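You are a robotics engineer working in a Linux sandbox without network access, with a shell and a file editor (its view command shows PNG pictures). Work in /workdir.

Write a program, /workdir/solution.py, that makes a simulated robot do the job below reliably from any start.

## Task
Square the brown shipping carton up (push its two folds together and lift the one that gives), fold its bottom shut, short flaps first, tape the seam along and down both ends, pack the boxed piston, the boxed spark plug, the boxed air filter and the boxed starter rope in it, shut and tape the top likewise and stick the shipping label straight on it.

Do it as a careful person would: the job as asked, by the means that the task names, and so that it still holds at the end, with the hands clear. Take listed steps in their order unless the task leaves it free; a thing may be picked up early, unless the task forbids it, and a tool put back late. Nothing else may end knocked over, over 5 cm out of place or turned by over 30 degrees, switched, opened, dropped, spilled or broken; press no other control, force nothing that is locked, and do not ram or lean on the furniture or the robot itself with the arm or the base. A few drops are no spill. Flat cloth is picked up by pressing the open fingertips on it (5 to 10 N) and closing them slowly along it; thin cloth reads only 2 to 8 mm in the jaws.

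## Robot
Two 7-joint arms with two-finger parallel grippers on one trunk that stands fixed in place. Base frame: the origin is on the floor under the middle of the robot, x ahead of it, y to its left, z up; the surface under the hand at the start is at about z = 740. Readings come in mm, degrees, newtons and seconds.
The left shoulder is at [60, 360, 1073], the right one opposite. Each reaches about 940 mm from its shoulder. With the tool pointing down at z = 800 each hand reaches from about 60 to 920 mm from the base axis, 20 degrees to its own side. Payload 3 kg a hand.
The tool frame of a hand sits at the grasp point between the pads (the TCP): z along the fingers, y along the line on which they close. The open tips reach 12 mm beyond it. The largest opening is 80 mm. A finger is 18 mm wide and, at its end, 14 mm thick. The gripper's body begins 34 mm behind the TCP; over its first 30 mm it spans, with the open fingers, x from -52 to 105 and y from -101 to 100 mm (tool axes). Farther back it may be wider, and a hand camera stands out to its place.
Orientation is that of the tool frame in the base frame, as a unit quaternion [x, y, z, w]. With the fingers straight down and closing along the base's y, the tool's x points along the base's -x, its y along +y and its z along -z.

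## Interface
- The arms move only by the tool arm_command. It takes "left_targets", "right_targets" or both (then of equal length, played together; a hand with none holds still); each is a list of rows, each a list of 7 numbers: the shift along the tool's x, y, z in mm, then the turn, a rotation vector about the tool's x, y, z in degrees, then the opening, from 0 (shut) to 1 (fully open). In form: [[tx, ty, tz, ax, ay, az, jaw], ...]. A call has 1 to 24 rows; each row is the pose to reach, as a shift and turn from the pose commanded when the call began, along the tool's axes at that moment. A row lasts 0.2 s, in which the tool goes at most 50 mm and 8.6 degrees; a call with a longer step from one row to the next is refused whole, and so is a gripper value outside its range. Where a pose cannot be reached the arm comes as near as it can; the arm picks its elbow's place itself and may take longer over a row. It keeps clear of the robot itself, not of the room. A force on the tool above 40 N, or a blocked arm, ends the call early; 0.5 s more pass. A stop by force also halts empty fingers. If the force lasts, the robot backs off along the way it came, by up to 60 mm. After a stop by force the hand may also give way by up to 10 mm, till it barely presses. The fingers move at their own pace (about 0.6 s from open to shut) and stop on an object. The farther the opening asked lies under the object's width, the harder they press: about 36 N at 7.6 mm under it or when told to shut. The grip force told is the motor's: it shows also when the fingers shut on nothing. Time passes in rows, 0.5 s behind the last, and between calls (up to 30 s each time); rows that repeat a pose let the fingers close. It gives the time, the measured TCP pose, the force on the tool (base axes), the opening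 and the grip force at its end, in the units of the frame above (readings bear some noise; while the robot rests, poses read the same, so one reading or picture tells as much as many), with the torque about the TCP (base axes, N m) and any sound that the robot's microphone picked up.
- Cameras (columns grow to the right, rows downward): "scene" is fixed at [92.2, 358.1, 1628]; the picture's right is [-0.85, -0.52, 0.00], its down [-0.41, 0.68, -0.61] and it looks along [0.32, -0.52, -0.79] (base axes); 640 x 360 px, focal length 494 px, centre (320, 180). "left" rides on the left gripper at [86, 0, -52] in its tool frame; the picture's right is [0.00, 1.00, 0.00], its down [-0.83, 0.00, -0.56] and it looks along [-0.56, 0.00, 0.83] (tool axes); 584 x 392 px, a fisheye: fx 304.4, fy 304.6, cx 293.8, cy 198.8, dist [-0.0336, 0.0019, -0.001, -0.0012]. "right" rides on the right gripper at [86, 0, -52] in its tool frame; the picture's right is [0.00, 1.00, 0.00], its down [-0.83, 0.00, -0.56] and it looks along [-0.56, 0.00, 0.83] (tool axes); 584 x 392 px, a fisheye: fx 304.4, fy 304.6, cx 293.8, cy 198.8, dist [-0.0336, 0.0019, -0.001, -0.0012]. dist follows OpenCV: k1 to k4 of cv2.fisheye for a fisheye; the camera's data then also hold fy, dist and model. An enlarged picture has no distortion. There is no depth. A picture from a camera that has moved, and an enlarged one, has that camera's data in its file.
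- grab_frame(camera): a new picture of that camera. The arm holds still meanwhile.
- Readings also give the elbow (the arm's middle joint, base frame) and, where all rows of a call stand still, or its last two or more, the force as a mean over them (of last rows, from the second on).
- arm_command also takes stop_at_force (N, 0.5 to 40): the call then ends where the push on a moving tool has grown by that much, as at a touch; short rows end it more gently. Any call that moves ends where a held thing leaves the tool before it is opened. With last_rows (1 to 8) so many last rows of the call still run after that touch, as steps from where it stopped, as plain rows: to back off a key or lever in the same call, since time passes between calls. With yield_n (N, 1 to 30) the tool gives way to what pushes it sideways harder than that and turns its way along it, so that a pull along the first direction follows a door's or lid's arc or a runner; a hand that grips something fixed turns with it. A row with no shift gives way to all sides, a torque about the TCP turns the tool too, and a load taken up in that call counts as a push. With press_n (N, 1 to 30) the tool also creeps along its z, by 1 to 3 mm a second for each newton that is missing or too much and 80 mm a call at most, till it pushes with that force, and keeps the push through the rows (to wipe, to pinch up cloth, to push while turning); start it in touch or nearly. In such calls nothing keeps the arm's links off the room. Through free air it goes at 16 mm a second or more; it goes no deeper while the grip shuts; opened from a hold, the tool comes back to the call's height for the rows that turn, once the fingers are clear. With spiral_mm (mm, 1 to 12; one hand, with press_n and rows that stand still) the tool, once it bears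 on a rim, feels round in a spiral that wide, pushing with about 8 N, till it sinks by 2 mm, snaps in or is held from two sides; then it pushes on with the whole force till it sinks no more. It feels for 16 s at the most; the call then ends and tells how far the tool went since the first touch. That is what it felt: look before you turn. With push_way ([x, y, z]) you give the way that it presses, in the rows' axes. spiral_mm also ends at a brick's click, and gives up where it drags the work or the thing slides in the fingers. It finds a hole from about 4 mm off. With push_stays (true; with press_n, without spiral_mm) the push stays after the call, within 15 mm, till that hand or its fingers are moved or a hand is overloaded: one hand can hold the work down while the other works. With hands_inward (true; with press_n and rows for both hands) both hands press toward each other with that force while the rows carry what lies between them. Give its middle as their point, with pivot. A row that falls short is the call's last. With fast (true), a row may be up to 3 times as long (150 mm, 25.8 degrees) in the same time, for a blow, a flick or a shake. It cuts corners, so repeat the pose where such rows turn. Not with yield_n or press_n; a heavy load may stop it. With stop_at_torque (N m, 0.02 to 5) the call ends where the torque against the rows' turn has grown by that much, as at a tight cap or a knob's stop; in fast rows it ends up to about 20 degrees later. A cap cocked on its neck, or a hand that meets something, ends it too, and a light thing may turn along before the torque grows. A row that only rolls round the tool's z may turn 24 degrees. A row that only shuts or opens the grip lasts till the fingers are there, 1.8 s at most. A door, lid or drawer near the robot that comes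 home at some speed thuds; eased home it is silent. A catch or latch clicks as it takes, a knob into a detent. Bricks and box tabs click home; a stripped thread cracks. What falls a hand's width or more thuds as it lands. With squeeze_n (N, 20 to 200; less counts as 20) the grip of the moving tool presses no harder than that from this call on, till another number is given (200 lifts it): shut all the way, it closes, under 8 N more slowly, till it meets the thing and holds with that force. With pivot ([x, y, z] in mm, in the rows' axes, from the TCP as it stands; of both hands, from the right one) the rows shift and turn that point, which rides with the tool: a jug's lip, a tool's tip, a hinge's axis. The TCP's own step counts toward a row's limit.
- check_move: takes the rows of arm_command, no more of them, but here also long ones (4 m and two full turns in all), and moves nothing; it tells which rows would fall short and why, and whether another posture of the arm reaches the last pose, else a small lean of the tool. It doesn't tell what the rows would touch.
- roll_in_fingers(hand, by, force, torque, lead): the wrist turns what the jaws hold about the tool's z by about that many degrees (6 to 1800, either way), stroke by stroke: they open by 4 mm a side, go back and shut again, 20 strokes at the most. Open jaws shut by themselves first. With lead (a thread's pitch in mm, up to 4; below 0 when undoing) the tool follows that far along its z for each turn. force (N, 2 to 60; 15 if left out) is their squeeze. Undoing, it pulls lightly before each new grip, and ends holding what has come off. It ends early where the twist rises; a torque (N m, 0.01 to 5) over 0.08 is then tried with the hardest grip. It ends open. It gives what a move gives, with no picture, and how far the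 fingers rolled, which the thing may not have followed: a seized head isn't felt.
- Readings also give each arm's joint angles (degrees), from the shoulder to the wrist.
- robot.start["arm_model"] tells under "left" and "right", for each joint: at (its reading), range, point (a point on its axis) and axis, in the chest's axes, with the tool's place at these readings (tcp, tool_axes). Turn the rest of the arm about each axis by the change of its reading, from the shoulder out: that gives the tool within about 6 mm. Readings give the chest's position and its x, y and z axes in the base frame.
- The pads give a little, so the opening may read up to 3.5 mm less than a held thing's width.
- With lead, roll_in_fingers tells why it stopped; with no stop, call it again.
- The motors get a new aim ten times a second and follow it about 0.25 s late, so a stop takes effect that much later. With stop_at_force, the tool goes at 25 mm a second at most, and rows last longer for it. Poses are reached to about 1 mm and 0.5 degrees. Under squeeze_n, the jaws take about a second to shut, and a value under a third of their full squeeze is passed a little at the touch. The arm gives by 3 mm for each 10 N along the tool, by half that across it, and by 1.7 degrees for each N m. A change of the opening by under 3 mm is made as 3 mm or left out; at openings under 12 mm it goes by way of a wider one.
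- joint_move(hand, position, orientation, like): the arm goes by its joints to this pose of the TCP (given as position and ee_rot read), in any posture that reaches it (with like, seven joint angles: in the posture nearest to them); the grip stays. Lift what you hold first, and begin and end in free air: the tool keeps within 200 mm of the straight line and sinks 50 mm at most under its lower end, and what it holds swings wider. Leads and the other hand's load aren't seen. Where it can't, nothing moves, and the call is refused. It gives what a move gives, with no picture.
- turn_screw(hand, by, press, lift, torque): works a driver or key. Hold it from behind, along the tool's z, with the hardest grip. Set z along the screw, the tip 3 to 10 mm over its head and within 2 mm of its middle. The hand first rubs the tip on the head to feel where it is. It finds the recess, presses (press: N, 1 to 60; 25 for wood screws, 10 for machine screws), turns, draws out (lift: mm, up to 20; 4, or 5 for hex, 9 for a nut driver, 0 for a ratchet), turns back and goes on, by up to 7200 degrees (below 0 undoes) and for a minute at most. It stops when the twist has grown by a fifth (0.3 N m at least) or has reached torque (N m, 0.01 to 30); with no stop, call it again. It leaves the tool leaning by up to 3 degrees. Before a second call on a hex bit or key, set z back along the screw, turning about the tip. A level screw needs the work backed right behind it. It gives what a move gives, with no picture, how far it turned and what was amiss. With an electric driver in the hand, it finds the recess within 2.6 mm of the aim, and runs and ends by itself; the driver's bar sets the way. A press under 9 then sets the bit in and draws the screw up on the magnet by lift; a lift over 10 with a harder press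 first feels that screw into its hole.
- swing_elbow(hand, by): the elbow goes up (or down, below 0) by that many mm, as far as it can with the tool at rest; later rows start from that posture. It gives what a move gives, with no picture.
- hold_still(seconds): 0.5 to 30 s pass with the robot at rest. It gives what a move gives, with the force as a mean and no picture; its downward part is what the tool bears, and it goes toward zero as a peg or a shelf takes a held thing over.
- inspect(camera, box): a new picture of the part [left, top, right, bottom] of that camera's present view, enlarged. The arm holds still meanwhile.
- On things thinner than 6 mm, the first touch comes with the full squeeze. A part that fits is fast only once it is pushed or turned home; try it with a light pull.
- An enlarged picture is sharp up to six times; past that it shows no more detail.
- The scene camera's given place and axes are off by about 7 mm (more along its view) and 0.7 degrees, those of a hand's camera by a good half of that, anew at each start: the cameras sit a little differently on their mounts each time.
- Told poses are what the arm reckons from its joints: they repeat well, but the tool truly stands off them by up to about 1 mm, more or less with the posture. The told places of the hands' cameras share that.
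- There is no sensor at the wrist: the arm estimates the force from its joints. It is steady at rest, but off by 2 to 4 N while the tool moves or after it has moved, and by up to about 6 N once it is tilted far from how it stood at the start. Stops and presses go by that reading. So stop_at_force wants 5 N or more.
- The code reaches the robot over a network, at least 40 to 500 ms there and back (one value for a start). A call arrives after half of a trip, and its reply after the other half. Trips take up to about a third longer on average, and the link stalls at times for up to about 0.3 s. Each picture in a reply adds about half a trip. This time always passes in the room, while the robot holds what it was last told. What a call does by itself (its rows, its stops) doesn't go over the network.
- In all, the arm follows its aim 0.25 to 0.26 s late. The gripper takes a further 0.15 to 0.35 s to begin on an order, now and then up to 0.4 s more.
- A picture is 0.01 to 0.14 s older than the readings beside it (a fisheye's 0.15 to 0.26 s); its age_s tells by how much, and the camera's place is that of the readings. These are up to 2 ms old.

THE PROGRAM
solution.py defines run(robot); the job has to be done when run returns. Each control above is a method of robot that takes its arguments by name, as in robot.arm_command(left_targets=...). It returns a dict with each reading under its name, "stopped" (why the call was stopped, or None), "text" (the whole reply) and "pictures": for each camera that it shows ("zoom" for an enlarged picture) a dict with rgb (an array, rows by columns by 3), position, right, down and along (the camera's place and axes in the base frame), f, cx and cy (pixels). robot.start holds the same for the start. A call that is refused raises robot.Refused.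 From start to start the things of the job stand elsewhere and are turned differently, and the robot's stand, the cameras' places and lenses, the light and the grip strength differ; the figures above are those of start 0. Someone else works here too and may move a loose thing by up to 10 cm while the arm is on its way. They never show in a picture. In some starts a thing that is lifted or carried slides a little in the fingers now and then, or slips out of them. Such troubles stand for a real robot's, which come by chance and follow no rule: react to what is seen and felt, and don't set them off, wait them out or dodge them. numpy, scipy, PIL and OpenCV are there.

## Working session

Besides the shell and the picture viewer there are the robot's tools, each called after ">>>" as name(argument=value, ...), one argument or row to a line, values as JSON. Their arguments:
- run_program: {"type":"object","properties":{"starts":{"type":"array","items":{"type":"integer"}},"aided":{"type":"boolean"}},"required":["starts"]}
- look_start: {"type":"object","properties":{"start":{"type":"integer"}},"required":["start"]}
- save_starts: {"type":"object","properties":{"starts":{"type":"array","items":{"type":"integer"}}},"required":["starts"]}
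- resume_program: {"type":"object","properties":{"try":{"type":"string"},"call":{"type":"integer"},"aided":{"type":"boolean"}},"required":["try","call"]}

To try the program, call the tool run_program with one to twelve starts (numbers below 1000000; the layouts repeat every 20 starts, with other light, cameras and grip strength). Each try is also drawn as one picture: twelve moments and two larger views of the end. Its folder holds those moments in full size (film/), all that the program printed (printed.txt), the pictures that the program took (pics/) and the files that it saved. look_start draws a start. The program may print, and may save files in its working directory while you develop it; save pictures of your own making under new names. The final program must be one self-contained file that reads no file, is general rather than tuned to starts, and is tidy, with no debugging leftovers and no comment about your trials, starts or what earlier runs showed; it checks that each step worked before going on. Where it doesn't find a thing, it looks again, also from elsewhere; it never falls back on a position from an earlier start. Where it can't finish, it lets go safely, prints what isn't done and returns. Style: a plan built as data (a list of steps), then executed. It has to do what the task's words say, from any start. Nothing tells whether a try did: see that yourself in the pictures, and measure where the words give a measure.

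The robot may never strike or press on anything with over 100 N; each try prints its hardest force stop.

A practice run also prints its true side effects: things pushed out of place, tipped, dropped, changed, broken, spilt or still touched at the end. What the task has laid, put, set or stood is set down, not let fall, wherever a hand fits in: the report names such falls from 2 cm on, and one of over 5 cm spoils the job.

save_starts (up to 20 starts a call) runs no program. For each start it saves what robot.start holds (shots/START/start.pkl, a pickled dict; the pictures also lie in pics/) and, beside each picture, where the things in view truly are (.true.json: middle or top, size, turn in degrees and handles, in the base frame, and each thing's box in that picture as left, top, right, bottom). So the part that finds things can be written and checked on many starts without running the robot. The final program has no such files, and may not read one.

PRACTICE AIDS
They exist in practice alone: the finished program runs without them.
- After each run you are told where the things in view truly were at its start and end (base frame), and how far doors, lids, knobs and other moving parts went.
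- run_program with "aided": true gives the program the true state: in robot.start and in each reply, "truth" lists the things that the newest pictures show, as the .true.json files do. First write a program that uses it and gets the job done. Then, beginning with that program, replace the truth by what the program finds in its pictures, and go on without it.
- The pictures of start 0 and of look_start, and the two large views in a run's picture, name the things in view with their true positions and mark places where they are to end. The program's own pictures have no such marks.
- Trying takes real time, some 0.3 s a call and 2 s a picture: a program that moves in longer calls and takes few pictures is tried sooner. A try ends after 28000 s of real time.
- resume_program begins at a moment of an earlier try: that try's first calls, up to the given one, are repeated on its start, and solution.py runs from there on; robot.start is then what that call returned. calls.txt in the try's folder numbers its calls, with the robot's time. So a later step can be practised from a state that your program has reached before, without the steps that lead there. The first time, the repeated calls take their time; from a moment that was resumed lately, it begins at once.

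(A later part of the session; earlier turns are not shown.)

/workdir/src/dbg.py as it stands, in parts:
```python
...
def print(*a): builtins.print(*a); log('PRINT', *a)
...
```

>>> run_program(
  starts=[500,501,504,507,508,509,510,511,514,515],
  aided=true,
)

```text
start 500: the program ran to its end; ended at 669 s after 295 calls; force stops 2, the hardest at 41 N; side effects: none; picture: runs/076_start500/film.png
truly, at the start (base frame, mm): brown shipping carton middle [420.0, -133.0, 742.0], turned -89.0 degrees; boxed piston middle [419.0, 200.0, 768.0], turned -29.0 degrees; brown shipping carton inside top [375.0, -134.0, 828.0], turned -89.0 degrees; boxed spark plug middle [393.0, 297.0, 753.0], turned 90.0 degrees; boxed air filter middle [530.0, 92.0, 757.0], turned 147.0 degrees; boxed starter rope middle [361.0, 101.0, 755.0], turned -157.0 degrees; shipping label middle [646.0, 185.0, 815.0], turned -99.0 degrees; brown shipping carton left top flap middle [509.0, -95.0, 749.0], turned to 0.0 degrees (shut 90.0, open 0.0); brown shipping carton front top flap middle [514.0, -130.0, 742.0], turned to 0.0 degrees (shut 90.0, open 0.0); label feeder middle [672.0, 180.0, 777.0], turned -99.0 degrees; brown shipping carton left wall middle [419.0, -98.0, 749.0], turned to 2.0 degrees (shut 90.0, open 0.0); brown shipping carton back top flap middle [518.0, -300.0, 752.0], turned to 0.0 degrees (shut 90.0, open 0.0); brown shipping carton back wall middle [424.0, -302.0, 752.0], turned to 178.0 degrees (shut 90.0, open 0.0); brown shipping carton right top flap middle [515.0, -336.0, 745.0], turned to -0.0 degrees (shut 90.0, open 0.0); brown shipping carton left bottom flap middle [329.0, -100.0, 749.0], turned to 0.0 degrees (shut 90.0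, open 0.0); brown shipping carton front bottom flap middle [326.0, -135.0, 742.0], turned to 0.0 degrees (shut 90.0, open 0.0)
truly, at the end (base frame, mm): brown shipping carton middle [421.0, -184.0, 876.0], turned -101.0 degrees; boxed piston middle [419.0, 200.0, 768.0], turned -29.0 degrees; brown shipping carton inside top [506.0, -200.0, 921.0], turned -101.0 degrees; boxed spark plug middle [393.0, 297.0, 753.0], turned 90.0 degrees; boxed air filter middle [530.0, 92.0, 757.0], turned 147.0 degrees; boxed starter rope middle [361.0, 101.0, 755.0], turned -157.0 degrees; shipping label middle [646.0, 185.0, 815.0], turned -99.0 degrees; brown shipping carton right bottom flap middle [492.0, -280.0, 924.0], turned to 88.7 degrees (shut 90.0, open 0.0); brown shipping carton right wall middle [483.0, -323.0, 876.0], turned to 87.8 degrees (shut 90.0, open 0.0); brown shipping carton back bottom flap middle [561.0, -216.0, 958.0], turned to 43.9 degrees (shut 90.0, open 0.0); brown shipping carton front bottom flap middle [450.0, -189.0, 958.0], turned to 43.7 degrees (shut 90.0, open 0.0); red tape gun middle [497.0, -509.0, 769.0], turned -2.0 degrees; brown shipping carton right top flap middle [483.0, -323.0, 787.0], turned to -0.0 degrees (shut 90.0, open 0.0); brown shipping carton back wall middle [590.0, -222.0, 876.0], turned to 92.2 degrees (shut 90.0, open 0.0); label feeder middle [672.0, 180.0, 777.0], turned -99.0 degrees
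truly, parts that move: brown shipping carton left top flap turns from 90 (shut) to 0 (open) degrees: 0 at the start, 0 to 0 on the way, 0 at the end; brown shipping carton front top flap turns from 90 (shut) to 0 (open) degrees: 0 at the start, -2.1 to 7.1 on the way, -0.2 at the end; brown shipping carton left wall turns from 90 (shut) to 0 (open) degrees: 2 at the start, 2 to 135 on the way, 87.8 at the end; brown shipping carton back top flap turns from 90 (shut) to 0 (open) degrees: 0 at the start, -3.2 to 4.8 on the way, 2.2 at the end; brown shipping carton back wall turns from 90 (shut) to 0 (open) degrees: 178 at the start, 45 to 178 on the way, 92.2 at the end; brown shipping carton right top flap turns from 90 (shut) to 0 (open) degrees: -0 at the start, -0 to -0 on the way, -0 at the end; brown shipping carton left bottom flap turns from 90 (shut) to 0 (open) degrees: 0 at the start, -0.1 to 154.5 on the way, 88.7 at the end; brown shipping carton front bottom flap turns from 90 (shut) to 0 (open) degrees: 0 at the start, -1.5 to 88.3 on the way, 43.7 at the end
Trying to tape the bottom: stopped in row 5 (left hand): the force on the tool passed its limit at 41 N (the readings are from after the stop); the commanded pose is now the measured one.
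Trying to tape the bottom: the seam is not taped.
Trying to tape the bottom: stopped in row 5 (left hand): the force on the tool passed its limit at 40 N (the readings are from after the stop); the commanded pose is now the measured one.
Trying to tape the bottom: the seam is not taped.
Trying to tape the bottom: the left arm has no posture for this.
Trying to tape the bottom: the seam is not taped.
Trying to tape the bottom: the left arm has no posture for this.
Trying to tape the bottom: the seam is not taped.
GAVE UP tape the bottom

start 501: the program ran to its end; ended at 1060 s after 523 calls; force stops 0; side effects: none; picture: runs/076_start501/film.png
truly, at the start (base frame, mm): brown shipping carton middle [370.0, -94.0, 742.0], turned -80.0 degrees; boxed piston middle [414.0, 261.0, 768.0], turned 123.0 degrees; brown shipping carton inside top [326.0, -101.0, 828.0], turned -80.0 degrees; boxed spark plug middle [376.0, 151.0, 753.0], turned -75.0 degrees; boxed air filter middle [515.0, 216.0, 757.0], turned -117.0 degrees; boxed starter rope middle [550.0, 36.0, 755.0], turned -71.0 degrees; shipping label middle [659.0, 170.0, 815.0], turned -106.0 degrees; brown shipping carton back top flap middle [492.0, -244.0, 752.0], turned to 0.0 degrees (shut 90.0, open 0.0); brown shipping carton front top flap middle [462.0, -77.0, 742.0], turned to 0.0 degrees (shut 90.0, open 0.0); brown shipping carton back wall middle [400.0, -261.0, 752.0], turned to 178.0 degrees (shut 90.0, open 0.0); brown shipping carton left top flap middle [452.0, -43.0, 749.0], turned to 0.0 degrees (shut 90.0, open 0.0); brown shipping carton left wall middle [364.0, -59.0, 749.0], turned to 2.0 degrees (shut 90.0, open 0.0); label feeder middle [684.0, 163.0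, 777.0], turned -106.0 degrees; brown shipping carton back bottom flap middle [307.0, -277.0, 752.0], turned to 0.0 degrees (shut 90.0, open 0.0); brown shipping carton front bottom flap middle [277.0, -110.0, 742.0], turned to 0.0 degrees (shut 90.0, open 0.0); brown shipping carton left bottom flap middle [275.0, -75.0, 749.0], turned to 0.0 degrees (shut 90.0, open 0.0)
truly, at the end (base frame, mm): brown shipping carton middle [556.0, -233.0, 792.0], turned -119.0 degrees; shipping label middle [441.0, -171.0, 845.0], turned 151.0 degrees; red tape gun middle [499.0, -504.0, 769.0], turned 1.0 degrees; brown shipping carton right top flap middle [440.0, -259.0, 839.0], turned to 89.9 degrees (shut 90.0, open 0.0); brown shipping carton right wall middle [419.0, -297.0, 792.0], turned to 88.9 degrees (shut 90.0, open 0.0); brown shipping carton front top flap middle [518.0, -211.0, 843.0], turned to 90.2 degrees (shut 90.0, open 0.0)
truly, parts that move: brown shipping carton back top flap turns from 90 (shut) to 0 (open) degrees: 0 at the start, -4.2 to 90.3 on the way, 90.2 at the end; brown shipping carton front top flap turns from 90 (shut) to 0 (open) degrees: 0 at the start, -2.3 to 90.3 on the way, 90.2 at the end; brown shipping carton back wall turns from 90 (shut) to 0 (open) degrees: 178 at the start, 45 to 178 on the way, 91.1 at the end; brown shipping carton left top flap turns from 90 (shut) to 0 (open) degrees: 0 at the start, -0.7 to 157.1 on the way, 89.9 at the end; brown shipping carton left wall turns from 90 (shut) to 0 (open) degrees: 2 at the start, 2 to 135 on the way, 88.9 at the end; brown shipping carton back bottom flap turns from 90 (shut) to 0 (open) degrees: 0 at the start, -1.5 to 90.3 on the way, 90 at the end; brown shipping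 carton front bottom flap turns from 90 (shut) to 0 (open) degrees: 0 at the start, -1.6 to 90.3 on the way, 90 at the end; brown shipping carton left bottom flap turns from 90 (shut) to 0 (open) degrees: 0 at the start, -0.4 to 155 on the way, 89.7 at the end
done

start 504: the program ran to its end; ended at 1098 s after 530 calls; force stops 0; side effects: none; picture: runs/076_start504/film.png
truly, at the start (base frame, mm): brown shipping carton middle [589.0, -122.0, 742.0], turned -97.0 degrees; boxed piston middle [440.0, 63.0, 768.0], turned 103.0 degrees; brown shipping carton inside top [544.0, -117.0, 828.0], turned -97.0 degrees; boxed spark plug middle [629.0, 345.0, 753.0], turned -25.0 degrees; boxed air filter middle [636.0, 242.0, 757.0], turned 171.0 degrees; boxed starter rope middle [528.0, 167.0, 755.0], turned 108.0 degrees; shipping label middle [710.0, 98.0, 815.0], turned -94.0 degrees; label feeder middle [736.0, 96.0, 777.0], turned -94.0 degrees; brown shipping carton back bottom flap middle [476.0, -280.0, 752.0], turned to 0.0 degrees (shut 90.0, open 0.0); brown shipping carton back wall middle [569.0, -291.0, 752.0], turned to 178.0 degrees (shut 90.0, open 0.0); brown shipping carton back top flap middle [663.0, -302.0, 752.0], turned to 0.0 degrees (shut 90.0, open 0.0); brown shipping carton front bottom flap middle [495.0, -111.0, 742.0], turned to 0.0 degrees (shut 90.0, open 0.0); brown shipping carton left bottom flap middle [503.0, -77.0, 749.0], turned to 0.0 degrees (shut 90.0, open 0.0); brown shipping carton left wall middle [593.0, -87.0, 749.0], turned to 2.0 degrees (shut 90.0, open 0.0); brown shipping carton front top flap middle [682.0, -133.0, 742.0], turned to 0.0 degrees (shut 90.0, open 0.0); brown shipping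 carton left top flap middle [682.0, -97.0, 749.0], turned to 0.0 degrees (shut 90.0, open 0.0)
truly, at the end (base frame, mm): brown shipping carton middle [574.0, -244.0, 792.0], turned -126.0 degrees; shipping label middle [465.0, -173.0, 845.0], turned 144.0 degrees; brown shipping carton right top flap middle [458.0, -257.0, 839.0], turned to 89.9 degrees (shut 90.0, open 0.0); brown shipping carton right wall middle [432.0, -291.0, 792.0], turned to 90.1 degrees (shut 90.0, open 0.0); red tape gun middle [600.0, -511.0, 769.0], turned 0.0 degrees; brown shipping carton front top flap middle [539.0, -219.0, 843.0], turned to 90.2 degrees (shut 90.0, open 0.0)
truly, parts that move: brown shipping carton back bottom flap turns from 90 (shut) to 0 (open) degrees: 0 at the start, -1.5 to 90.3 on the way, 90 at the end; brown shipping carton back wall turns from 90 (shut) to 0 (open) degrees: 178 at the start, 45 to 178 on the way, 89.9 at the end; brown shipping carton back top flap turns from 90 (shut) to 0 (open) degrees: 0 at the start, -3.3 to 90.3 on the way, 90.2 at the end; brown shipping carton front bottom flap turns from 90 (shut) to 0 (open) degrees: 0 at the start, -1.6 to 90.3 on the way, 90 at the end; brown shipping carton left bottom flap turns from 90 (shut) to 0 (open) degrees: 0 at the start, -0.2 to 155.8 on the way, 89.7 at the end; brown shipping carton left wall turns from 90 (shut) to 0 (open) degrees: 2 at the start, 2 to 135 on the way, 90.1 at the end; brown shipping carton front top flap turns from 90 (shut) to 0 (open) degrees: 0 at the start, -1.7 to 90.3 on the way, 90.2 at the end; brown shipping carton left top flap turns from 90 (shut) to 0 (open) degrees: 0 at the start, -0.3 to 153.3 on the way, 89.9 at the end
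Trying to pack the air filter: stopped in row 14 (left hand): the held thing left the tool; the commanded pose is now the measured one.
Trying to pack the air filter: the air filter is not in the carton.
done

start 507: the program ran to its end; ended at 1189 s after 530 calls; force stops 0; side effects: none; picture: runs/076_start507/film.png
truly, at the start (base frame, mm): brown shipping carton middle [630.0, -45.0, 742.0], turned -90.0 degrees; boxed piston middle [482.0, 267.0, 768.0], turned -86.0 degrees; brown shipping carton inside top [585.0, -45.0, 828.0], turned -90.0 degrees; boxed spark plug middle [600.0, 364.0, 753.0], turned -82.0 degrees; boxed air filter middle [566.0, 221.0, 757.0], turned -174.0 degrees; boxed starter rope middle [736.0, 314.0, 755.0], turned 76.0 degrees; shipping label middle [770.0, 200.0, 815.0], turned -90.0 degrees; brown shipping carton front bottom flap middle [536.0, -45.0, 742.0], turned to 0.0 degrees (shut 90.0, open 0.0); brown shipping carton left bottom flap middle [540.0, -10.0, 749.0], turned to 0.0 degrees (shut 90.0, open 0.0); brown shipping carton back bottom flap middle [536.0, -215.0, 752.0], turned to 0.0 degrees (shut 90.0, open 0.0); brown shipping carton left wall middle [630.0, -10.0, 749.0], turned to 2.0 degrees (shut 90.0, open 0.0); brown shipping carton back wall middle [630.0, -215.0, 752.0], turned to 178.0 degrees (shut 90.0, open 0.0); brown shipping carton right bottom flap middle [540.0, -250.0, 745.0], turned to -0.0 degrees (shut 90.0, open 0.0); brown shipping carton right wall middle [630.0, -250.0, 745.0], turned to 2.0 degrees (shut 90.0, open 0.0); brown shipping carton left top flap middle [720.0, -10.0, 749.0], turned to 0.0 degrees (shut 90.0, open 0.0); brown shipping carton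 front top flap middle [724.0, -45.0, 742.0], turned to 0.0 degrees (shut 90.0, open 0.0)
truly, at the end (base frame, mm): brown shipping carton middle [605.0, -224.0, 792.0], turned -126.0 degrees; shipping label middle [497.0, -149.0, 845.0], turned 144.0 degrees; brown shipping carton right top flap middle [487.0, -237.0, 839.0], turned to 89.9 degrees (shut 90.0, open 0.0); brown shipping carton right wall middle [462.0, -272.0, 792.0], turned to 88.9 degrees (shut 90.0, open 0.0); red tape gun middle [647.0, -460.0, 769.0], turned 1.0 degrees
truly, parts that move: brown shipping carton front bottom flap turns from 90 (shut) to 0 (open) degrees: 0 at the start, -1.5 to 90.3 on the way, 90 at the end; brown shipping carton left bottom flap turns from 90 (shut) to 0 (open) degrees: 0 at the start, -0.3 to 154.1 on the way, 89.7 at the end; brown shipping carton back bottom flap turns from 90 (shut) to 0 (open) degrees: 0 at the start, -1.5 to 90.3 on the way, 90 at the end; brown shipping carton left wall turns from 90 (shut) to 0 (open) degrees: 2 at the start, 2 to 135 on the way, 88.9 at the end; brown shipping carton back wall turns from 90 (shut) to 0 (open) degrees: 178 at the start, 45 to 178 on the way, 91.1 at the end; brown shipping carton right bottom flap turns from 90 (shut) to 0 (open) degrees: -0 at the start, -0 to 155.1 on the way, 89.7 at the end; brown shipping carton right wall turns from 90 (shut) to 0 (open) degrees: 2 at the start, 2 to 135 on the way, 88.9 at the end; brown shipping carton left top flap turns from 90 (shut) to 0 (open) degrees: 0 at the start, -0.3 to 154.1 on the way, 89.9 at the end
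Trying to pack the air filter: stopped in row 5 (left hand): the held thing left the tool; the commanded pose is now the measured one.
Trying to pack the air filter: the air filter is not in the carton.
done

start 508: the program ran to its end; ended at 1077 s after 521 calls; force stops 0; side effects: none; picture: runs/076_start508/film.png
truly, at the start (base frame, mm): brown shipping carton middle [483.0, -115.0, 742.0], turned -98.0 degrees; boxed piston middle [358.0, 124.0, 768.0], turned -129.0 degrees; brown shipping carton inside top [439.0, -109.0, 828.0], turned -98.0 degrees; boxed spark plug middle [373.0, 234.0, 753.0], turned -138.0 degrees; boxed air filter middle [535.0, 256.0, 757.0], turned 11.0 degrees; boxed starter rope middle [506.0, 74.0, 755.0], turned 97.0 degrees; shipping label middle [654.0, 141.0, 815.0], turned -59.0 degrees; label feeder middle [677.0, 154.0, 777.0], turned -59.0 degrees; brown shipping carton left wall middle [488.0, -81.0, 749.0], turned to 2.0 degrees (shut 90.0, open 0.0); brown shipping carton left top flap middle [577.0, -94.0, 749.0], turned to 0.0 degrees (shut 90.0, open 0.0); brown shipping carton front top flap middle [576.0, -129.0, 742.0], turned to 0.0 degrees (shut 90.0, open 0.0); brown shipping carton back wall middle [458.0, -284.0, 752.0], turned to 178.0 degrees (shut 90.0, open 0.0); brown shipping carton back top flap middle [551.0, -297.0, 752.0], turned to 0.0 degrees (shut 90.0, open 0.0); brown shipping carton left bottom flap middle [399.0, -68.0, 749.0], turned to 0.0 degrees (shut 90.0, open 0.0); brown shipping carton front bottom flap middle [390.0, -102.0, 742.0], turned to 0.0 degrees (shut 90.0, open 0.0); brown shipping carton right wall middle [453.0, -319.0, 745.0], turned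 to 2.0 degrees (shut 90.0, open 0.0)
truly, at the end (base frame, mm): brown shipping carton middle [545.0, -243.0, 792.0], turned -119.0 degrees; shipping label middle [430.0, -182.0, 845.0], turned 151.0 degrees; red tape gun middle [499.0, -508.0, 769.0], turned 1.0 degrees; brown shipping carton right top flap middle [430.0, -270.0, 839.0], turned to 89.9 degrees (shut 90.0, open 0.0); brown shipping carton right wall middle [409.0, -308.0, 792.0], turned to 89.5 degrees (shut 90.0, open 0.0); brown shipping carton front top flap middle [507.0, -222.0, 843.0], turned to 90.2 degrees (shut 90.0, open 0.0); brown shipping carton back top flap middle [430.0, -181.0, 843.0], turned to 90.2 degrees (shut 90.0, open 0.0)
truly, parts that move: brown shipping carton left wall turns from 90 (shut) to 0 (open) degrees: 2 at the start, 2 to 135 on the way, 89.5 at the end; brown shipping carton left top flap turns from 90 (shut) to 0 (open) degrees: 0 at the start, -0.2 to 157.6 on the way, 89.9 at the end; brown shipping carton front top flap turns from 90 (shut) to 0 (open) degrees: 0 at the start, -2.4 to 90.3 on the way, 90.2 at the end; brown shipping carton back wall turns from 90 (shut) to 0 (open) degrees: 178 at the start, 45 to 178 on the way, 90.5 at the end; brown shipping carton back top flap turns from 90 (shut) to 0 (open) degrees: 0 at the start, -3.4 to 90.3 on the way, 90.2 at the end; brown shipping carton left bottom flap turns from 90 (shut) to 0 (open) degrees: 0 at the start, -0.1 to 156.4 on the way, 89.7 at the end; brown shipping carton front bottom flap turns from 90 (shut) to 0 (open) degrees: 0 at the start, -1.8 to 90.3 on the way, 90 at the end; brown shipping carton right wall turns from 90 (shut) to 0 (open) degrees: 2 at the start, 2 to 135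 on the way, 89.5 at the end
done

start 509: the program ran to its end; ended at 1348 s after 586 calls; force stops 0; side effects: none; picture: runs/076_start509/film.png
truly, at the start (base frame, mm): brown shipping carton middle [602.0, -99.0, 742.0], turned -119.0 degrees; boxed piston middle [660.0, 317.0, 768.0], turned 73.0 degrees; brown shipping carton inside top [563.0, -77.0, 828.0], turned -119.0 degrees; boxed spark plug middle [414.0, 133.0, 753.0], turned -86.0 degrees; boxed air filter middle [653.0, 166.0, 757.0], turned -174.0 degrees; boxed starter rope middle [535.0, 155.0, 755.0], turned 61.0 degrees; shipping label middle [796.0, 69.0, 815.0], turned -52.0 degrees; brown shipping carton back bottom flap middle [438.0, -202.0, 752.0], turned to 0.0 degrees (shut 90.0, open 0.0); brown shipping carton back wall middle [520.0, -247.0, 752.0], turned to 178.0 degrees (shut 90.0, open 0.0); brown shipping carton right bottom flap middle [425.0, -235.0, 745.0], turned to -0.0 degrees (shut 90.0, open 0.0); brown shipping carton front bottom flap middle [520.0, -53.0, 742.0], turned to 0.0 degrees (shut 90.0, open 0.0); brown shipping carton back top flap middle [603.0, -293.0, 752.0], turned to 0.0 degrees (shut 90.0, open 0.0); brown shipping carton left bottom flap middle [541.0, -24.0, 749.0], turned to 0.0 degrees (shut 90.0, open 0.0); brown shipping carton left wall middle [619.0, -68.0, 749.0], turned to 2.0 degrees (shut 90.0, open 0.0); brown shipping carton front top flap middle [685.0, -144.0, 742.0], turned to 0.0 degrees (shut 90.0, open 0.0); brown shipping carton left top flap middle [698.0, -111.0, 749.0], turned to 0.0 degrees (shut 90.0, open 0.0)
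truly, at the end (base frame, mm): brown shipping carton middle [589.0, -232.0, 792.0], turned -125.0 degrees; shipping label middle [743.0, 18.0, 780.0], turned -49.0 degrees; brown shipping carton right top flap middle [471.0, -249.0, 839.0], turned to 90.0 degrees (shut 90.0, open 0.0); red tape gun middle [597.0, -507.0, 769.0], turned 1.0 degrees; brown shipping carton right wall middle [447.0, -284.0, 792.0], turned to 88.9 degrees (shut 90.0, open 0.0); brown shipping carton front top flap middle [553.0, -208.0, 843.0], turned to 90.2 degrees (shut 90.0, open 0.0)
truly, parts that move: brown shipping carton back bottom flap turns from 90 (shut) to 0 (open) degrees: 0 at the start, -1.5 to 90.3 on the way, 90 at the end; brown shipping carton back wall turns from 90 (shut) to 0 (open) degrees: 178 at the start, 45 to 178 on the way, 91.1 at the end; brown shipping carton right bottom flap turns from 90 (shut) to 0 (open) degrees: -0 at the start, -0 to 154.6 on the way, 89.7 at the end; brown shipping carton front bottom flap turns from 90 (shut) to 0 (open) degrees: 0 at the start, -1.9 to 90.3 on the way, 90 at the end; brown shipping carton back top flap turns from 90 (shut) to 0 (open) degrees: 0 at the start, -2.5 to 90.3 on the way, 90.3 at the end; brown shipping carton left bottom flap turns from 90 (shut) to 0 (open) degrees: 0 at the start, -0.2 to 153.9 on the way, 89.8 at the end; brown shipping carton left wall turns from 90 (shut) to 0 (open) degrees: 2 at the start, 2 to 135 on the way, 88.9 at the end; brown shipping carton front top flap turns from 90 (shut) to 0 (open) degrees: 0 at the start, -3.5 to 90.3 on the way, 90.2 at the end
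Trying to tape the bottom: stopped in row 20 (right hand): the held thing left the tool; the commanded pose is now the measured one.
Trying to lay the label on: the left arm finds no way there.
Trying to lay the label on: the label is not on the carton.
Trying to lay the label on: the label is not to be seen.
Trying to lay the label on: the label is not on the carton.
Trying to lay the label on: the label is not to be seen.
Trying to lay the label on: the label is not on the carton.
Trying to lay the label on: the label is not to be seen.
Trying to lay the label on: the label is not on the carton.
GAVE UP lay the label on

start 510: the program ran to its end; ended at 1089 s after 514 calls; force stops 0; side effects: none; picture: runs/076_start510/film.png
truly, at the start (base frame, mm): brown shipping carton middle [494.0, -84.0, 742.0], turned -102.0 degrees; boxed piston middle [482.0, 272.0, 768.0], turned 89.0 degrees; brown shipping carton inside top [451.0, -74.0, 828.0], turned -102.0 degrees; boxed spark plug middle [484.0, 361.0, 753.0], turned -106.0 degrees; boxed air filter middle [555.0, 142.0, 757.0], turned 74.0 degrees; boxed starter rope middle [447.0, 157.0, 755.0], turned -144.0 degrees; shipping label middle [736.0, 59.0, 815.0], turned -90.0 degrees; brown shipping carton back top flap middle [549.0, -270.0, 752.0], turned to 0.0 degrees (shut 90.0, open 0.0); brown shipping carton right top flap middle [538.0, -303.0, 745.0], turned to -0.0 degrees (shut 90.0, open 0.0); brown shipping carton back wall middle [458.0, -250.0, 752.0], turned to 178.0 degrees (shut 90.0, open 0.0); carton leaflet middle [827.0, -256.0, 873.0], turned -86.0 degrees; brown shipping carton front top flap middle [586.0, -104.0, 742.0], turned to 0.0 degrees (shut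 90.0, open 0.0); brown shipping carton right wall middle [450.0, -284.0, 745.0], turned to 2.0 degrees (shut 90.0, open 0.0); brown shipping carton left top flap middle [590.0, -69.0, 749.0], turned to 0.0 degrees (shut 90.0, open 0.0); brown shipping carton left wall middle [502.0, -49.0, 749.0], turned to 2.0 degrees (shut 90.0, open 0.0); brown shipping carton back bottom flap middle [366.0, -229.0, 752.0], turned to 0.0 degrees (shut 90.0, open 0.0)
truly, at the end (base frame, mm): brown shipping carton middle [570.0, -242.0, 792.0], turned -122.0 degrees; shipping label middle [459.0, -176.0, 845.0], turned 148.0 degrees; brown shipping carton right top flap middle [453.0, -264.0, 839.0], turned to 89.9 degrees (shut 90.0, open 0.0); red tape gun middle [553.0, -511.0, 769.0], turned 1.0 degrees; brown shipping carton right wall middle [431.0, -301.0, 792.0], turned to 88.9 degrees (shut 90.0, open 0.0); brown shipping carton front top flap middle [533.0, -219.0, 843.0], turned to 90.2 degrees (shut 90.0, open 0.0); brown shipping carton back top flap middle [458.0, -176.0, 843.0], turned to 90.2 degrees (shut 90.0, open 0.0)
truly, parts that move: brown shipping carton back top flap turns from 90 (shut) to 0 (open) degrees: 0 at the start, -3.4 to 90.3 on the way, 90.2 at the end; brown shipping carton right top flap turns from 90 (shut) to 0 (open) degrees: -0 at the start, -0 to 155.9 on the way, 89.9 at the end; brown shipping carton back wall turns from 90 (shut) to 0 (open) degrees: 178 at the start, 45 to 178 on the way, 91.1 at the end; brown shipping carton front top flap turns from 90 (shut) to 0 (open) degrees: 0 at the start, -2.1 to 90.3 on the way, 90.2 at the end; brown shipping carton right wall turns from 90 (shut) to 0 (open) degrees: 2 at the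 start, 2 to 135 on the way, 88.9 at the end; brown shipping carton left top flap turns from 90 (shut) to 0 (open) degrees: 0 at the start, -0.4 to 156.5 on the way, 89.9 at the end; brown shipping carton left wall turns from 90 (shut) to 0 (open) degrees: 2 at the start, 2 to 135 on the way, 88.9 at the end; brown shipping carton back bottom flap turns from 90 (shut) to 0 (open) degrees: 0 at the start, -1.5 to 90.3 on the way, 90 at the end
done

start 511: the program ran to its end; ended at 1061 s after 511 calls; force stops 0; side effects: none; picture: runs/076_start511/film.png
truly, at the start (base frame, mm): brown shipping carton middle [543.0, 15.0, 742.0], turned -73.0 degrees; boxed piston middle [728.0, 46.0, 768.0], turned 156.0 degrees; brown shipping carton inside top [500.0, 2.0, 828.0], turned -73.0 degrees; boxed spark plug middle [397.0, 195.0, 753.0], turned -42.0 degrees; boxed air filter middle [530.0, 336.0, 757.0], turned -47.0 degrees; boxed starter rope middle [552.0, 210.0, 755.0], turned -86.0 degrees; shipping label middle [665.0, 265.0, 815.0], turned -100.0 degrees; brown shipping carton left bottom flap middle [446.0, 23.0, 749.0], turned to 0.0 degrees (shut 90.0, open 0.0); brown shipping carton front bottom flap middle [453.0, -12.0, 742.0], turned to 0.0 degrees (shut 90.0, open 0.0); brown shipping carton back bottom flap middle [502.0, -174.0, 752.0], turned to 0.0 degrees (shut 90.0, open 0.0); brown shipping carton left wall middle [532.0, 49.0, 749.0], turned to 2.0 degrees (shut 90.0, open 0.0); label feeder middle [691.0, 260.0, 777.0], turned -100.0 degrees; brown shipping carton back wall middle [592.0, -147.0, 752.0], turned to 178.0 degrees (shut 90.0, open 0.0); brown shipping carton left top flap middle [618.0, 75.0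, 749.0], turned to 0.0 degrees (shut 90.0, open 0.0); brown shipping carton front top flap middle [632.0, 43.0, 742.0], turned to 0.0 degrees (shut 90.0, open 0.0); brown shipping carton back top flap middle [682.0, -120.0, 752.0], turned to 0.0 degrees (shut 90.0, open 0.0)
truly, at the end (base frame, mm): brown shipping carton middle [570.0, -193.0, 792.0], turned -123.0 degrees; shipping label middle [462.0, -121.0, 845.0], turned 147.0 degrees; red tape gun middle [550.0, -404.0, 769.0], turned 1.0 degrees; brown shipping carton right top flap middle [453.0, -212.0, 839.0], turned to 89.9 degrees (shut 90.0, open 0.0); brown shipping carton right wall middle [430.0, -248.0, 792.0], turned to 88.9 degrees (shut 90.0, open 0.0); label feeder middle [691.0, 260.0, 777.0], turned -100.0 degrees
truly, parts that move: brown shipping carton left bottom flap turns from 90 (shut) to 0 (open) degrees: 0 at the start, -0.1 to 154.4 on the way, 89.7 at the end; brown shipping carton front bottom flap turns from 90 (shut) to 0 (open) degrees: 0 at the start, -1.6 to 90.3 on the way, 90 at the end; brown shipping carton back bottom flap turns from 90 (shut) to 0 (open) degrees: 0 at the start, -1.4 to 90.3 on the way, 90 at the end; brown shipping carton left wall turns from 90 (shut) to 0 (open) degrees: 2 at the start, 2 to 135 on the way, 88.9 at the end; brown shipping carton back wall turns from 90 (shut) to 0 (open) degrees: 178 at the start, 45 to 178 on the way, 91.1 at the end; brown shipping carton left top flap turns from 90 (shut) to 0 (open) degrees: 0 at the start, -0.2 to 155.5 on the way, 89.9 at the end; brown shipping carton front top flap turns from 90 (shut) to 0 (open) degrees: 0 at the start, -1.9 to 90.3 on the way, 90.2 at the end; brown shipping carton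 back top flap turns from 90 (shut) to 0 (open) degrees: 0 at the start, -4.4 to 90.3 on the way, 90.2 at the end
done

start 514: the program ran to its end; ended at 1190 s after 565 calls; force stops 0; side effects: none; picture: runs/076_start514/film.png
truly, at the start (base frame, mm): brown shipping carton middle [669.0, -100.0, 742.0], turned -94.0 degrees; boxed piston middle [445.0, 160.0, 768.0], turned 167.0 degrees; brown shipping carton inside top [625.0, -97.0, 828.0], turned -94.0 degrees; boxed spark plug middle [452.0, 254.0, 753.0], turned 89.0 degrees; boxed air filter middle [567.0, 220.0, 757.0], turned -159.0 degrees; boxed starter rope middle [549.0, 108.0, 755.0], turned 12.0 degrees; shipping label middle [741.0, 195.0, 815.0], turned -64.0 degrees; label feeder middle [765.0, 206.0, 777.0], turned -64.0 degrees; brown shipping carton back bottom flap middle [564.0, -263.0, 752.0], turned to 0.0 degrees (shut 90.0, open 0.0); brown shipping carton front bottom flap middle [576.0, -93.0, 742.0], turned to 0.0 degrees (shut 90.0, open 0.0); brown shipping carton back wall middle [658.0, -269.0, 752.0], turned to 178.0 degrees (shut 90.0, open 0.0); brown shipping carton left bottom flap middle [582.0, -59.0, 749.0], turned to 0.0 degrees (shut 90.0, open 0.0); brown shipping carton left wall middle [672.0, -65.0, 749.0], turned to 2.0 degrees (shut 90.0, open 0.0); brown shipping carton back top flap middle [751.0, -276.0, 752.0], turned to 0.0 degrees (shut 90.0, open 0.0); red tape gun middle [594.0, -506.0, 769.0], turned 2.0 degrees
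truly, at the end (base frame, mm): brown shipping carton middle [585.0, -236.0, 792.0], turned -125.0 degrees; shipping label middle [478.0, -171.0, 845.0], turned 146.0 degrees; brown shipping carton right top flap middle [468.0, -251.0, 839.0], turned to 89.9 degrees (shut 90.0, open 0.0); red tape gun middle [598.0, -510.0, 769.0], turned 0.0 degrees; brown shipping carton right wall middle [443.0, -286.0, 792.0], turned to 89.0 degrees (shut 90.0, open 0.0); brown shipping carton front top flap middle [550.0, -211.0, 843.0], turned to 90.2 degrees (shut 90.0, open 0.0)
truly, parts that move: brown shipping carton back bottom flap turns from 90 (shut) to 0 (open) degrees: 0 at the start, -1.5 to 90.3 on the way, 90 at the end; brown shipping carton front bottom flap turns from 90 (shut) to 0 (open) degrees: 0 at the start, -1.5 to 90.3 on the way, 90 at the end; brown shipping carton back wall turns from 90 (shut) to 0 (open) degrees: 178 at the start, 45 to 178 on the way, 91 at the end; brown shipping carton left bottom flap turns from 90 (shut) to 0 (open) degrees: 0 at the start, -0.2 to 156.4 on the way, 89.7 at the end; brown shipping carton left wall turns from 90 (shut) to 0 (open) degrees: 2 at the start, 2 to 135 on the way, 89 at the end; brown shipping carton back top flap turns from 90 (shut) to 0 (open) degrees: 0 at the start, -3 to 90.3 on the way, 90.2 at the end; brown shipping carton front top flap turns from 90 (shut) to 0 (open) degrees: 0 at the start, -2.5 to 90.3 on the way, 90.2 at the end; brown shipping carton right bottom flap turns from 90 (shut) to 0 (open) degrees: -0 at the start, -0 to 155.1 on the way, 89.7 at the end
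Trying to pack the spark plug: stopped in row 5 (left hand): the held thing left the tool; the commanded pose is now the measured one.
Trying to pack the spark plug: the spark plug is not in the carton.
Trying to pack the air filter: the air filter is no longer where it was.
Trying to pack the air filter: the air filter is not in the carton.
done

start 515: the program ran to its end; ended at 883 s after 424 calls; force stops 0; side effects: none; picture: runs/076_start515/film.png
truly, at the start (base frame, mm): brown shipping carton middle [558.0, -82.0, 742.0], turned -103.0 degrees; boxed piston middle [438.0, 133.0, 768.0], turned -67.0 degrees; brown shipping carton inside top [514.0, -72.0, 828.0], turned -103.0 degrees; boxed spark plug middle [655.0, 300.0, 753.0], turned 103.0 degrees; boxed air filter middle [556.0, 242.0, 757.0], turned -158.0 degrees; boxed starter rope middle [542.0, 113.0, 755.0], turned -68.0 degrees; shipping label middle [760.0, 175.0, 815.0], turned -74.0 degrees; brown shipping carton back wall middle [520.0, -247.0, 752.0], turned to 178.0 degrees (shut 90.0, open 0.0); brown shipping carton back bottom flap middle [428.0, -227.0, 752.0], turned to 0.0 degrees (shut 90.0, open 0.0); brown shipping carton right wall middle [512.0, -282.0, 745.0], turned to 2.0 degrees (shut 90.0, open 0.0); brown shipping carton right bottom flap middle [424.0, -262.0, 745.0], turned to -0.0 degrees (shut 90.0, open 0.0); brown shipping carton front bottom flap middle [466.0, -61.0, 742.0], turned to 0.0 degrees (shut 90.0, open 0.0); brown shipping carton left wall middle [566.0, -48.0, 749.0], turned to 2.0 degrees (shut 90.0, open 0.0); brown shipping carton left bottom flap middle [478.0, -28.0, 749.0], turned to 0.0 degrees (shut 90.0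, open 0.0); brown shipping carton back top flap middle [611.0, -268.0, 752.0], turned to 0.0 degrees (shut 90.0, open 0.0); brown shipping carton front top flap middle [649.0, -103.0, 742.0], turned to 0.0 degrees (shut 90.0, open 0.0)
truly, at the end (base frame, mm): brown shipping carton middle [434.0, -141.0, 876.0], turned -118.0 degrees; boxed piston middle [438.0, 133.0, 768.0], turned -67.0 degrees; brown shipping carton inside top [510.0, -182.0, 921.0], turned -118.0 degrees; boxed spark plug middle [655.0, 300.0, 753.0], turned 103.0 degrees; boxed air filter middle [556.0, 242.0, 757.0], turned -158.0 degrees; boxed starter rope middle [549.0, 126.0, 755.0], turned -72.0 degrees; shipping label middle [760.0, 175.0, 815.0], turned -74.0 degrees; brown shipping carton right bottom flap middle [473.0, -255.0, 923.0], turned to 90.0 degrees (shut 90.0, open 0.0); brown shipping carton right wall middle [451.0, -292.0, 876.0], turned to 87.9 degrees (shut 90.0, open 0.0); brown shipping carton back bottom flap middle [546.0, -208.0, 927.0], turned to 90.1 degrees (shut 90.0, open 0.0); brown shipping carton right top flap middle [451.0, -292.0, 787.0], turned to 0.0 degrees (shut 90.0, open 0.0); brown shipping carton front bottom flap middle [472.0, -162.0, 927.0], turned to 90.3 degrees (shut 90.0, open 0.0); brown shipping carton back wall middle [584.0, -229.0, 876.0], turned to 92.1 degrees (shut 90.0, open 0.0); red tape gun middle [610.0, -461.0, 769.0], turned 1.0 degrees
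truly, parts that move: brown shipping carton back wall turns from 90 (shut) to 0 (open) degrees: 178 at the start, 45 to 178 on the way, 92.1 at the end; brown shipping carton back bottom flap turns from 90 (shut) to 0 (open) degrees: 0 at the start, -1.5 to 90.3 on the way, 90.1 at the end; brown shipping carton right wall turns from 90 (shut) to 0 (open) degrees: 2 at the start, 2 to 135 on the way, 87.9 at the end; brown shipping carton right bottom flap turns from 90 (shut) to 0 (open) degrees: -0 at the start, -0 to 155.5 on the way, 90 at the end; brown shipping carton front bottom flap turns from 90 (shut) to 0 (open) degrees: 0 at the start, -1.5 to 90.3 on the way, 90.3 at the end; brown shipping carton left wall turns from 90 (shut) to 0 (open) degrees: 2 at the start, 2 to 135 on the way, 87.9 at the end; brown shipping carton left bottom flap turns from 90 (shut) to 0 (open) degrees: 0 at the start, -0.1 to 155 on the way, 90 at the end; brown shipping carton back top flap turns from 90 (shut) to 0 (open) degrees: 0 at the start, -3.4 to 6.2 on the way, 1.2 at the end
Trying to tape the bottom: the seam is not taped.
Trying to tape the bottom: the seam is not taped.
Trying to tape the bottom: the seam is not taped.
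Trying to tape the bottom: the seam is not taped.
GAVE UP tape the bottom
```

```bash
cd /workdir; awk '/^== 7/{p=1} p' runs/076_start500/log.txt | cut -c1-260 | head -48
```

```text
== 7 tape the bottom [298s] #138 real 404
  . #139 ready+27 | qr [-18,-7,34,102,11,110,16]
   v17 carton .25,.96/.31,1.00 [ 456.7 -195.2] 250.9 err [-3.   1.6] -0.1 skew -1 [ 80. 111.  39.  44.] |  -109 90 bb=44 fb=39 lb=87 lw=89 rb=88 rw=89 1s
  . #142 ready+27 | qr [-31,-6,12,114,-7,98,-19]
   v18 gun .74,1.00/.74,1.00/.38,1.00 [ 454.6 -524.3] 1.1 err [-3.  -0.1] -0.9 0s
   jm right [-133.   61.  136.  128.  -43.   76. -168.]
  . #146 ready+27 | qr [-133,61,136,128,-43,76,-168]
  . #147 grasp+3 | r z839 d[0.1 0.8 0.1] F[-2.4  0.4  1.4] w45.9 | qr [-119,57,72,151,-108,31,-140]
   v19 gun .47,1.00/.47,1.00/.40,1.00 [ 456.5 -527. ] 0.3 err [-1.  -2.8] -1.7 1s
  . #150 grasp+9 | r z804 d[-0.7 -0.9 -0.2] F[-1.8 -1.7  0.9] w45.9 | qr [-116,61,66,149,-116,31,-136]
  . #151 grasp+10 | r z769 d[-0.2 -0.7  0.4] F[-2.3 -1.4  1.9] w45.9 | qr [-113,65,61,146,-123,32,-134]
  . #152 grasp+12 | r z770 d[-0.2 -0.7  0.6] F[-2.8 -1.2  2.6] w22.1 g21 T[ 11. -15.  37.] | qr [-113,65,61,146,-123,32,-134]
  . #153 grasp+14 | r z804 d[-0.1 -0.7 -0.3] F[-1.1 -0.5 -4.2] w22.1 g22 T[-8. 16. -7.] | qr [-116,60,66,148,-115,31,-137]
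  . #154 grasp+16 | r z1270 d[ 0.2 -0.4  0.1] F[-3.1 -0.6 -4.2] w22.1 g22 T[-29.  -6.   0.] | qr [-134,60,136,128,-42,76,-169]
   MOVED red tape gun [ 494. -506.  769.] [504.0, -511.0, 1269.0] 1.0 2
   gun in hand (array([38. , 17.7, -0.9]), 1.0, 2)
   jm right [-47.  40. 101. 102.  23. 100. -98.]
  . #157 hold_shut+4 | r z1047 d[-0.  -0.  -0.5] F[-1.2 -2.9 -4.9] w21.8 g22 T[ -7. -10.  -1.] | qr [-22,59,69,82,4,102,-112]
  . #158 ready+27 | l z1090 d[-0.8 -0.2  0.4] F[ 0.1 -0.3  1. ] w80.1 | r z1047 d[-0.  -0.1 -0.1] F[-0.9 -2.3 -5.7] w22.1 g22 T[ 0. -5.  3.] | ql [36,-4,36,128,10,31,-12]
  . #159 hold_shut+7 | l z1030 d[-1.4 -0.2  0.1] F[-0.1  0.3  2.1] w80.1 | r z1047 d[-0.2 -0.1 -0.1] F[-0.8 -3.7 -5.5] w22.1 g23 T[  5.  -4. -11.] | ql [33,26,28,100,-6,33,-16]
  . #161 hold_shut+9 | l z963 d[ 2.1  0.9 17.8] F[-0.3  2.7 30.2] w37.8 | r z1048 d[-0.5  0.3  0.1] F[-0.7 -3.4 -5. ] w22.1 g22 T[ 3. -8. -9.] | ql [35,32,26,103,-9,24,-16]
   STOP #162 stopped in row 5 (left hand): the force on the tool passed its limit at 41 N (the readings are from after the stop); the commanded pose is now the measured one
  . #162 hold_shut+10 | l z965 d[0. 0. 0.] F[0.5 1.1 6.1] w47.9 | r z1047 d[ 0.3 -0.3 -0.4] F[-0.6 -3.8 -3.9] w22.1 g22 T[ -4. -13. -10.] | ql [34,32,26,102,-8,25,-16]
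   @ ['tape', 'g', 'hold_shut', 'go', 'move', 'move']
PRINT Trying to tape the bottom: stopped in row 5 (left hand): the force on the tool passed its limit at 41 N (the readings are from after the stop); the commanded pose is now the measured one.
  . #163 feel_for_loss+3 | l z964 d[-0.8 -0.7 -0.3] F[0.  0.1 5.7] w39.2 | r z1047 d[-0.1 -0.  -0.2] F[-1.  -3.8 -3.9] w22.1 g22 T[ -1. -20. -15.] | qr [-22,59,69,82,4,102,-112]
  . #164 back_off+4 | l z972 d[-1.8 -0.3 -2.2] F[-0.5 -0.6  1.2] w47.3 | r z1047 d[-0.  -0.1 -0.2] F[-1.2 -3.8 -4.1] w22.1 g22 T[ -1. -19. -16.] | ql [34,31,26,103,-8,25,-16]
  . #165 back_off+5 | l z998 d[-1.  -0.5 -2.5] F[-0.1 -0.5  0.9] w47.3 | r z1047 d[ 0.1 -0.1 -0.3] F[-0.9 -4.5 -4.2] w22.1 g22 T[  3. -19. -21.] | ql [34,29,27,102,-8,28,-16]
  . #166 withdraw+1 | r z1047 d[ 0.1 -0.1 -0.3] F[-0.4 -3.7 -3.9] w22.1 g22 T[  0. -24. -14.] | ql [28,2,30,109,-1,70,-18]
  . #167 back_off+4 | r z1057 d[-0.5  0.2 -0.3] F[-0.7 -2.7 -5.5] w22.1 g22 T[  8. -17.  -7.] | qr [-18,60,68,77,4,104,-110]
  . #168 back_off+5 | r z1078 d[-0.5  0.1  0. ] F[-1.2 -4.  -4.2] w21.8 g22 T[ 10. -18. -15.] | qr [-18,59,69,76,5,105,-109]
  . #169 ready+27 | r z1078 d[-0.4  0.1  0. ] F[-2.  -2.7 -4.2] w22.1 g22 T[ -7. -23.   7.] | ql [2,-34,6,143,4,71,6]
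  . #170 put_back+5 | r z1270 d[-0.7  0.2 -0.5] F[-0.1 -3.3 -5.7] w21.8 g22 T[11.  5. -9.] | qr [-37,42,85,84,20,114,-100]
   jm right [-133.   61.  136.  128.  -43.   76. -168.]
  . #172 put_back+7 | r z803 d[ 0.1  0.6 -0.7] F[-2.  -0.4 -1.9] w22.1 g22 T[-19.   8.  23.] | qr [-116,61,66,149,-116,31,-136]
  . #173 put_back+8 | r z770 d[0. 0. 0.] F[-3.7 -0.2 -1.4] w22.1 g22 T[-10. -30.   8.] | qr [-113,65,60,146,-124,32,-134]
  . #174 put_back+9 | r z770 d[ 0.1 -0.1  0.2] F[-2.   0.8  1.7] w45.9 | qr [-112,65,61,146,-123,32,-134]
  . #175 put_back+11 | r z803 d[ 0.4 -0.4 -0.6] F[-2.3 -0.7  0.5] w45.9 | qr [-115,60,66,148,-114,31,-137]
  . #176 put_back+12 | qr [-138,62,124,144,-53,60,-166]
   jm right [ 12.  -6.   6. 102.   9. 110.  18.]
  . #178 ready+27 | qr [12,-6,6,102,9,110,18]
   v20 shut_carton .20,.97 [ 476.1 -198.9] 257.1 err [-3.4  0.6] 0.1 skew -2 [ 80. 111.  39.  44.] |  -103 90 bb=44 fb=44 lb=89 lw=88 rb=89 rw=88 0s
   v20 taped 0.0
   @ ['check_taped', 'require']
PRINT Trying to tape the bottom: the seam is not taped.
  . #181 ready+27 | qr [1,-30,-21,138,-11,71,-14]
  . #182 ready+27 | qr [15,-2,2,98,8,111,18]
   v21 carton .24,.96/.30,1.00 [ 476.4 -198. ] 257.0 err [-3.1  1.5] -0.0 skew -3 [ 81. 105.  44.  43.] |  -103 90 bb=44 fb=44 lb=89 lw=88 rb=89 rw=88 2s
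```

```bash
cd /workdir; awk '/^== 3/{p=1} /^== 7/{p=0} p' runs/076_start500/log.txt | grep -v ready+ | sed 's/ | q[rl] \[[^]]*\]//g' | cut -c1-200 | head -48; python3 - <<'EOF'
from PIL import Image
import glob
print(glob.glob('/workdir/runs/076_start500/*.png'))
EOF
```

```text
== 3 fold the first short bottom flap [195s] #83 real 250
  . #85 tip_flap+3 | r z1045 d[-0.1 -0.1 -0.5] F[-1.1 -0.4 -0.5] w0.0 g18 T[  1. -15.  25.]
  . #86 tip_flap+5 | r z1026 d[-0.   0.1  0.6] F[-1.5 -1.3  0.9] w0.0 g17 T[  7. -18.  26.]
  . #87 tip_flap+6 | r z1021 d[0. 0. 0.] F[-2.7 -0.5 -1. ] w0.0 g18 T[ -5. -26.  15.]
  . #88 tip_flap+8 | r z1012 d[-0.7 -0.3  1.7] F[-1.2 -1.7  5.8] w0.0 g18 T[-10. -26.  21.]
  . #89 tip_flap+9 | r z954 d[-0.6 -0.2  0.5] F[0.1 0.  3. ] w0.0 g17 T[ -4. -14.  28.]
  . #90 tip_flap+10 | r z1048 d[-0.8 -0.1 -0.1] F[-1.8 -2.  -2.2] w0.0 g18 T[ 16. -20.  -1.]
  . #91 crease_flap+3 | r z981 d[-0.7 -0.3 -0.1] F[-1.3  0.9  0.5] w55.4
  . #92 crease_flap+4 | r z901 d[-0.4  0.7  0.3] F[-1.2  0.2  4. ] w55.7
  . #93 crease_flap+5 | r z895 d[-0.2 -0.7  0.2] F[0.3 0.8 0.1] w24.6
  . #94 crease_flap+6 | r z940 d[-0.8  0.5  0.3] F[-0.8  0.8 -0.1] w55.7
  . #95 crease_flap+7 | r z1050 d[-0.5 -0.8  0.2] F[-0.5 -1.  -0.3] w55.7
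  . #96 lift+1
   v13 carton .26,.92/.36,1.00 [ 457.4 -197.6] 248.4 err [-0.8  0.4] -0.6 skew -1 [102.] |  -111 90 lw=88 rb=94 rw=88 0s
== 4 fold the second short bottom flap [226s] #99 real 303
  . #101 tip_flap+3 | r z1045 d[-1.6  0.6 -0.5] F[-1.5 -0.2  0.3] w0.0 g17 T[ -3. -24.  22.]
  . #102 tip_flap+5 | r z1025 d[-0.3 -1.  -0.1] F[-1.6 -0.9  0.3] w0.0 g18 T[  5. -25.  20.]
  . #103 tip_flap+6 | r z1021 d[0. 0. 0.] F[-1.7  0.7  1.4] w0.0 g18 T[-16. -31.  12.]
  . #104 tip_flap+8 | r z1012 d[0.  0.8 1.3] F[-0.9  1.8  2.4] w0.0 g17 T[-2. -1. 18.]
  . #105 tip_flap+9 | r z955 d[-0.1 -0.1  1. ] F[-1.6 -1.8  4.6] w0.0 g18 T[-11.   2.  30.]
  . #106 tip_flap+10 | r z1047 d[-0.4 -0.1 -0.5] F[-1.1  0.4 -1.3] w0.0 g17 T[-14. -18.  -3.]
  . #107 crease_flap+3 | r z981 d[-0.4  0.6  0.1] F[-2.3 -1.1 -0.6] w55.7
  . #108 crease_flap+4 | r z901 d[-0.4  0.1  0.6] F[-0.6 -1.1  6.3] w56.0
   STOP #109 stopped in row 7 (right hand): the held thing left the tool; the commanded pose is now the measured one
  . #110 crease_flap+5 | r z895 d[-0.2  0.1  0.3] F[-1.4  0.6 -0.2] w22.7
  . #110 crease_flap+5 | r z895 d[-0.2  0.1  0.3] F[-1.4  0.6 -0.2] w22.7
  . #111 crease_flap+6 | r z939 d[-0.4 -0.1 -0.7] F[-0.9 -0.5 -0.3] w55.7
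  . #112 crease_flap+7 | r z1050 d[-0.   0.1  0.4] F[-1.7 -0.5 -2.4] w55.7
  . #113 lift+1
   v14 carton .27,.93/.35,1.00 [ 460.2 -194.8] 250.9 err [-2.6  0.5] -0.1 skew -3 [ 85. 110.] |  -109 90 lb=102 lw=88 rb=82 rw=88 1s
== 5 fold the first long bottom flap [258s] #116 real 346
  . #118 tip_flap+3 | r z1050 d[-0.5  0.3  0.1] F[-1.4  0.1 -0.4] w0.0 g15 T[ -8. -24.  12.]
  . #119 tip_flap+5 | r z1030 d[ 0.8 -0.3  0.3] F[-0.1 -1.  -0.3] w0.0 g15 T[ 2. -4. 26.]
  . #120 tip_flap+6 | r z1025 d[0. 0. 0.] F[-2.1 -0.6 -0.4] w0.0 g15 T[ -8. -27.  20.]
  . #121 tip_flap+8 | r z1018 d[-0.1  0.2  3.5] F[-2.6  0.3 10.5] w0.0 g16 T[-24.  -6.  14.]
  . #122 tip_flap+9 | r z943 d[-0.2  0.5  1.9] F[-1.6 -0.9  4.6] w0.0 g15 T[-11. -39.  31.]
  . #123 tip_flap+10 | r z1052 d[-0.6 -0.2  0.1] F[-2.2 -0.7  0.2] w0.0 g15 T[  9. -31. -15.]
  . #124 lift+1 | r z1130 d[-1.5 -0.8 -0.2] F[-1.7 -0.1  0. ] w0.0 g15 T[  2. -23.   0.]
   v15 carton .24,.94/.31,1.00 [ 455.7 -192.8] 251.3 err [-1.3  0.7] 0.3 skew -3 [ 87. 107.  43.] |  -109 90 fb=44 lb=89 lw=88 rb=84 rw=88 1s
== 6 fold the second long bottom flap [278s] #127 real 376
  . #129 tip_flap+3 | r z1050 d[-0.7  0.7  0.3] F[-0.7 -1.4 -0.6] w0.0 g17 T[ 18. -10.  20.]
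  . #130 tip_flap+5 | r z1029 d[-0.3 -0.2  0. ] F[-0.9 -1.4  1. ] w0.0 g17 T[ 10. -17.  19.]
  . #131 tip_flap+6 | r z1025 d[0. 0. 0.] F[ 0.5 -0.2  1.1] w0.0 g17 T[-1. -1. 24.]
  . #132 tip_flap+8 | r z1020 d[ 2.2 -0.2  5.5] F[ 1.8  0.4 10.2] w0.0 g17 T[  0. -18.  11.]
  . #133 tip_flap+9 | r z943 d[ 0.6 -0.1  1.4] F[-2.4 -1.3  3.2] w0.0 g17 T[ 2. -7. 20.]
  . #134 tip_flap+10 | r z1052 d[-0.3 -0.3 -0.2] F[-3.  -2.1 -0.9] w0.0 g17 T[ 20. -39. -10.]
  . #135 lift+1 | r z1130 d[-0.4 -0.2  0. ] F[-2.6 -0.1 -0.7] w0.0 g17 T[  1. -41.  -7.]
   v16 carton .26,.96/.31,1.00 [ 457.2 -195.3] 250.8 err [-2.6  1.4] -0.2 skew -1 [ 81. 112.  39.  44.] |  -109 90 bb=44 fb=39 lb=87 lw=89 rb=88 rw=89 1s
['/workdir/runs/076_start500/take_gun27.png', '/workdir/runs/076_start500/take_gun23.png', '/workdir/runs/076_start500/take_gun31.png', '/workdir/runs/076_start500/take_gun19.png', '/workdir/runs/076_start500/film.png']
```

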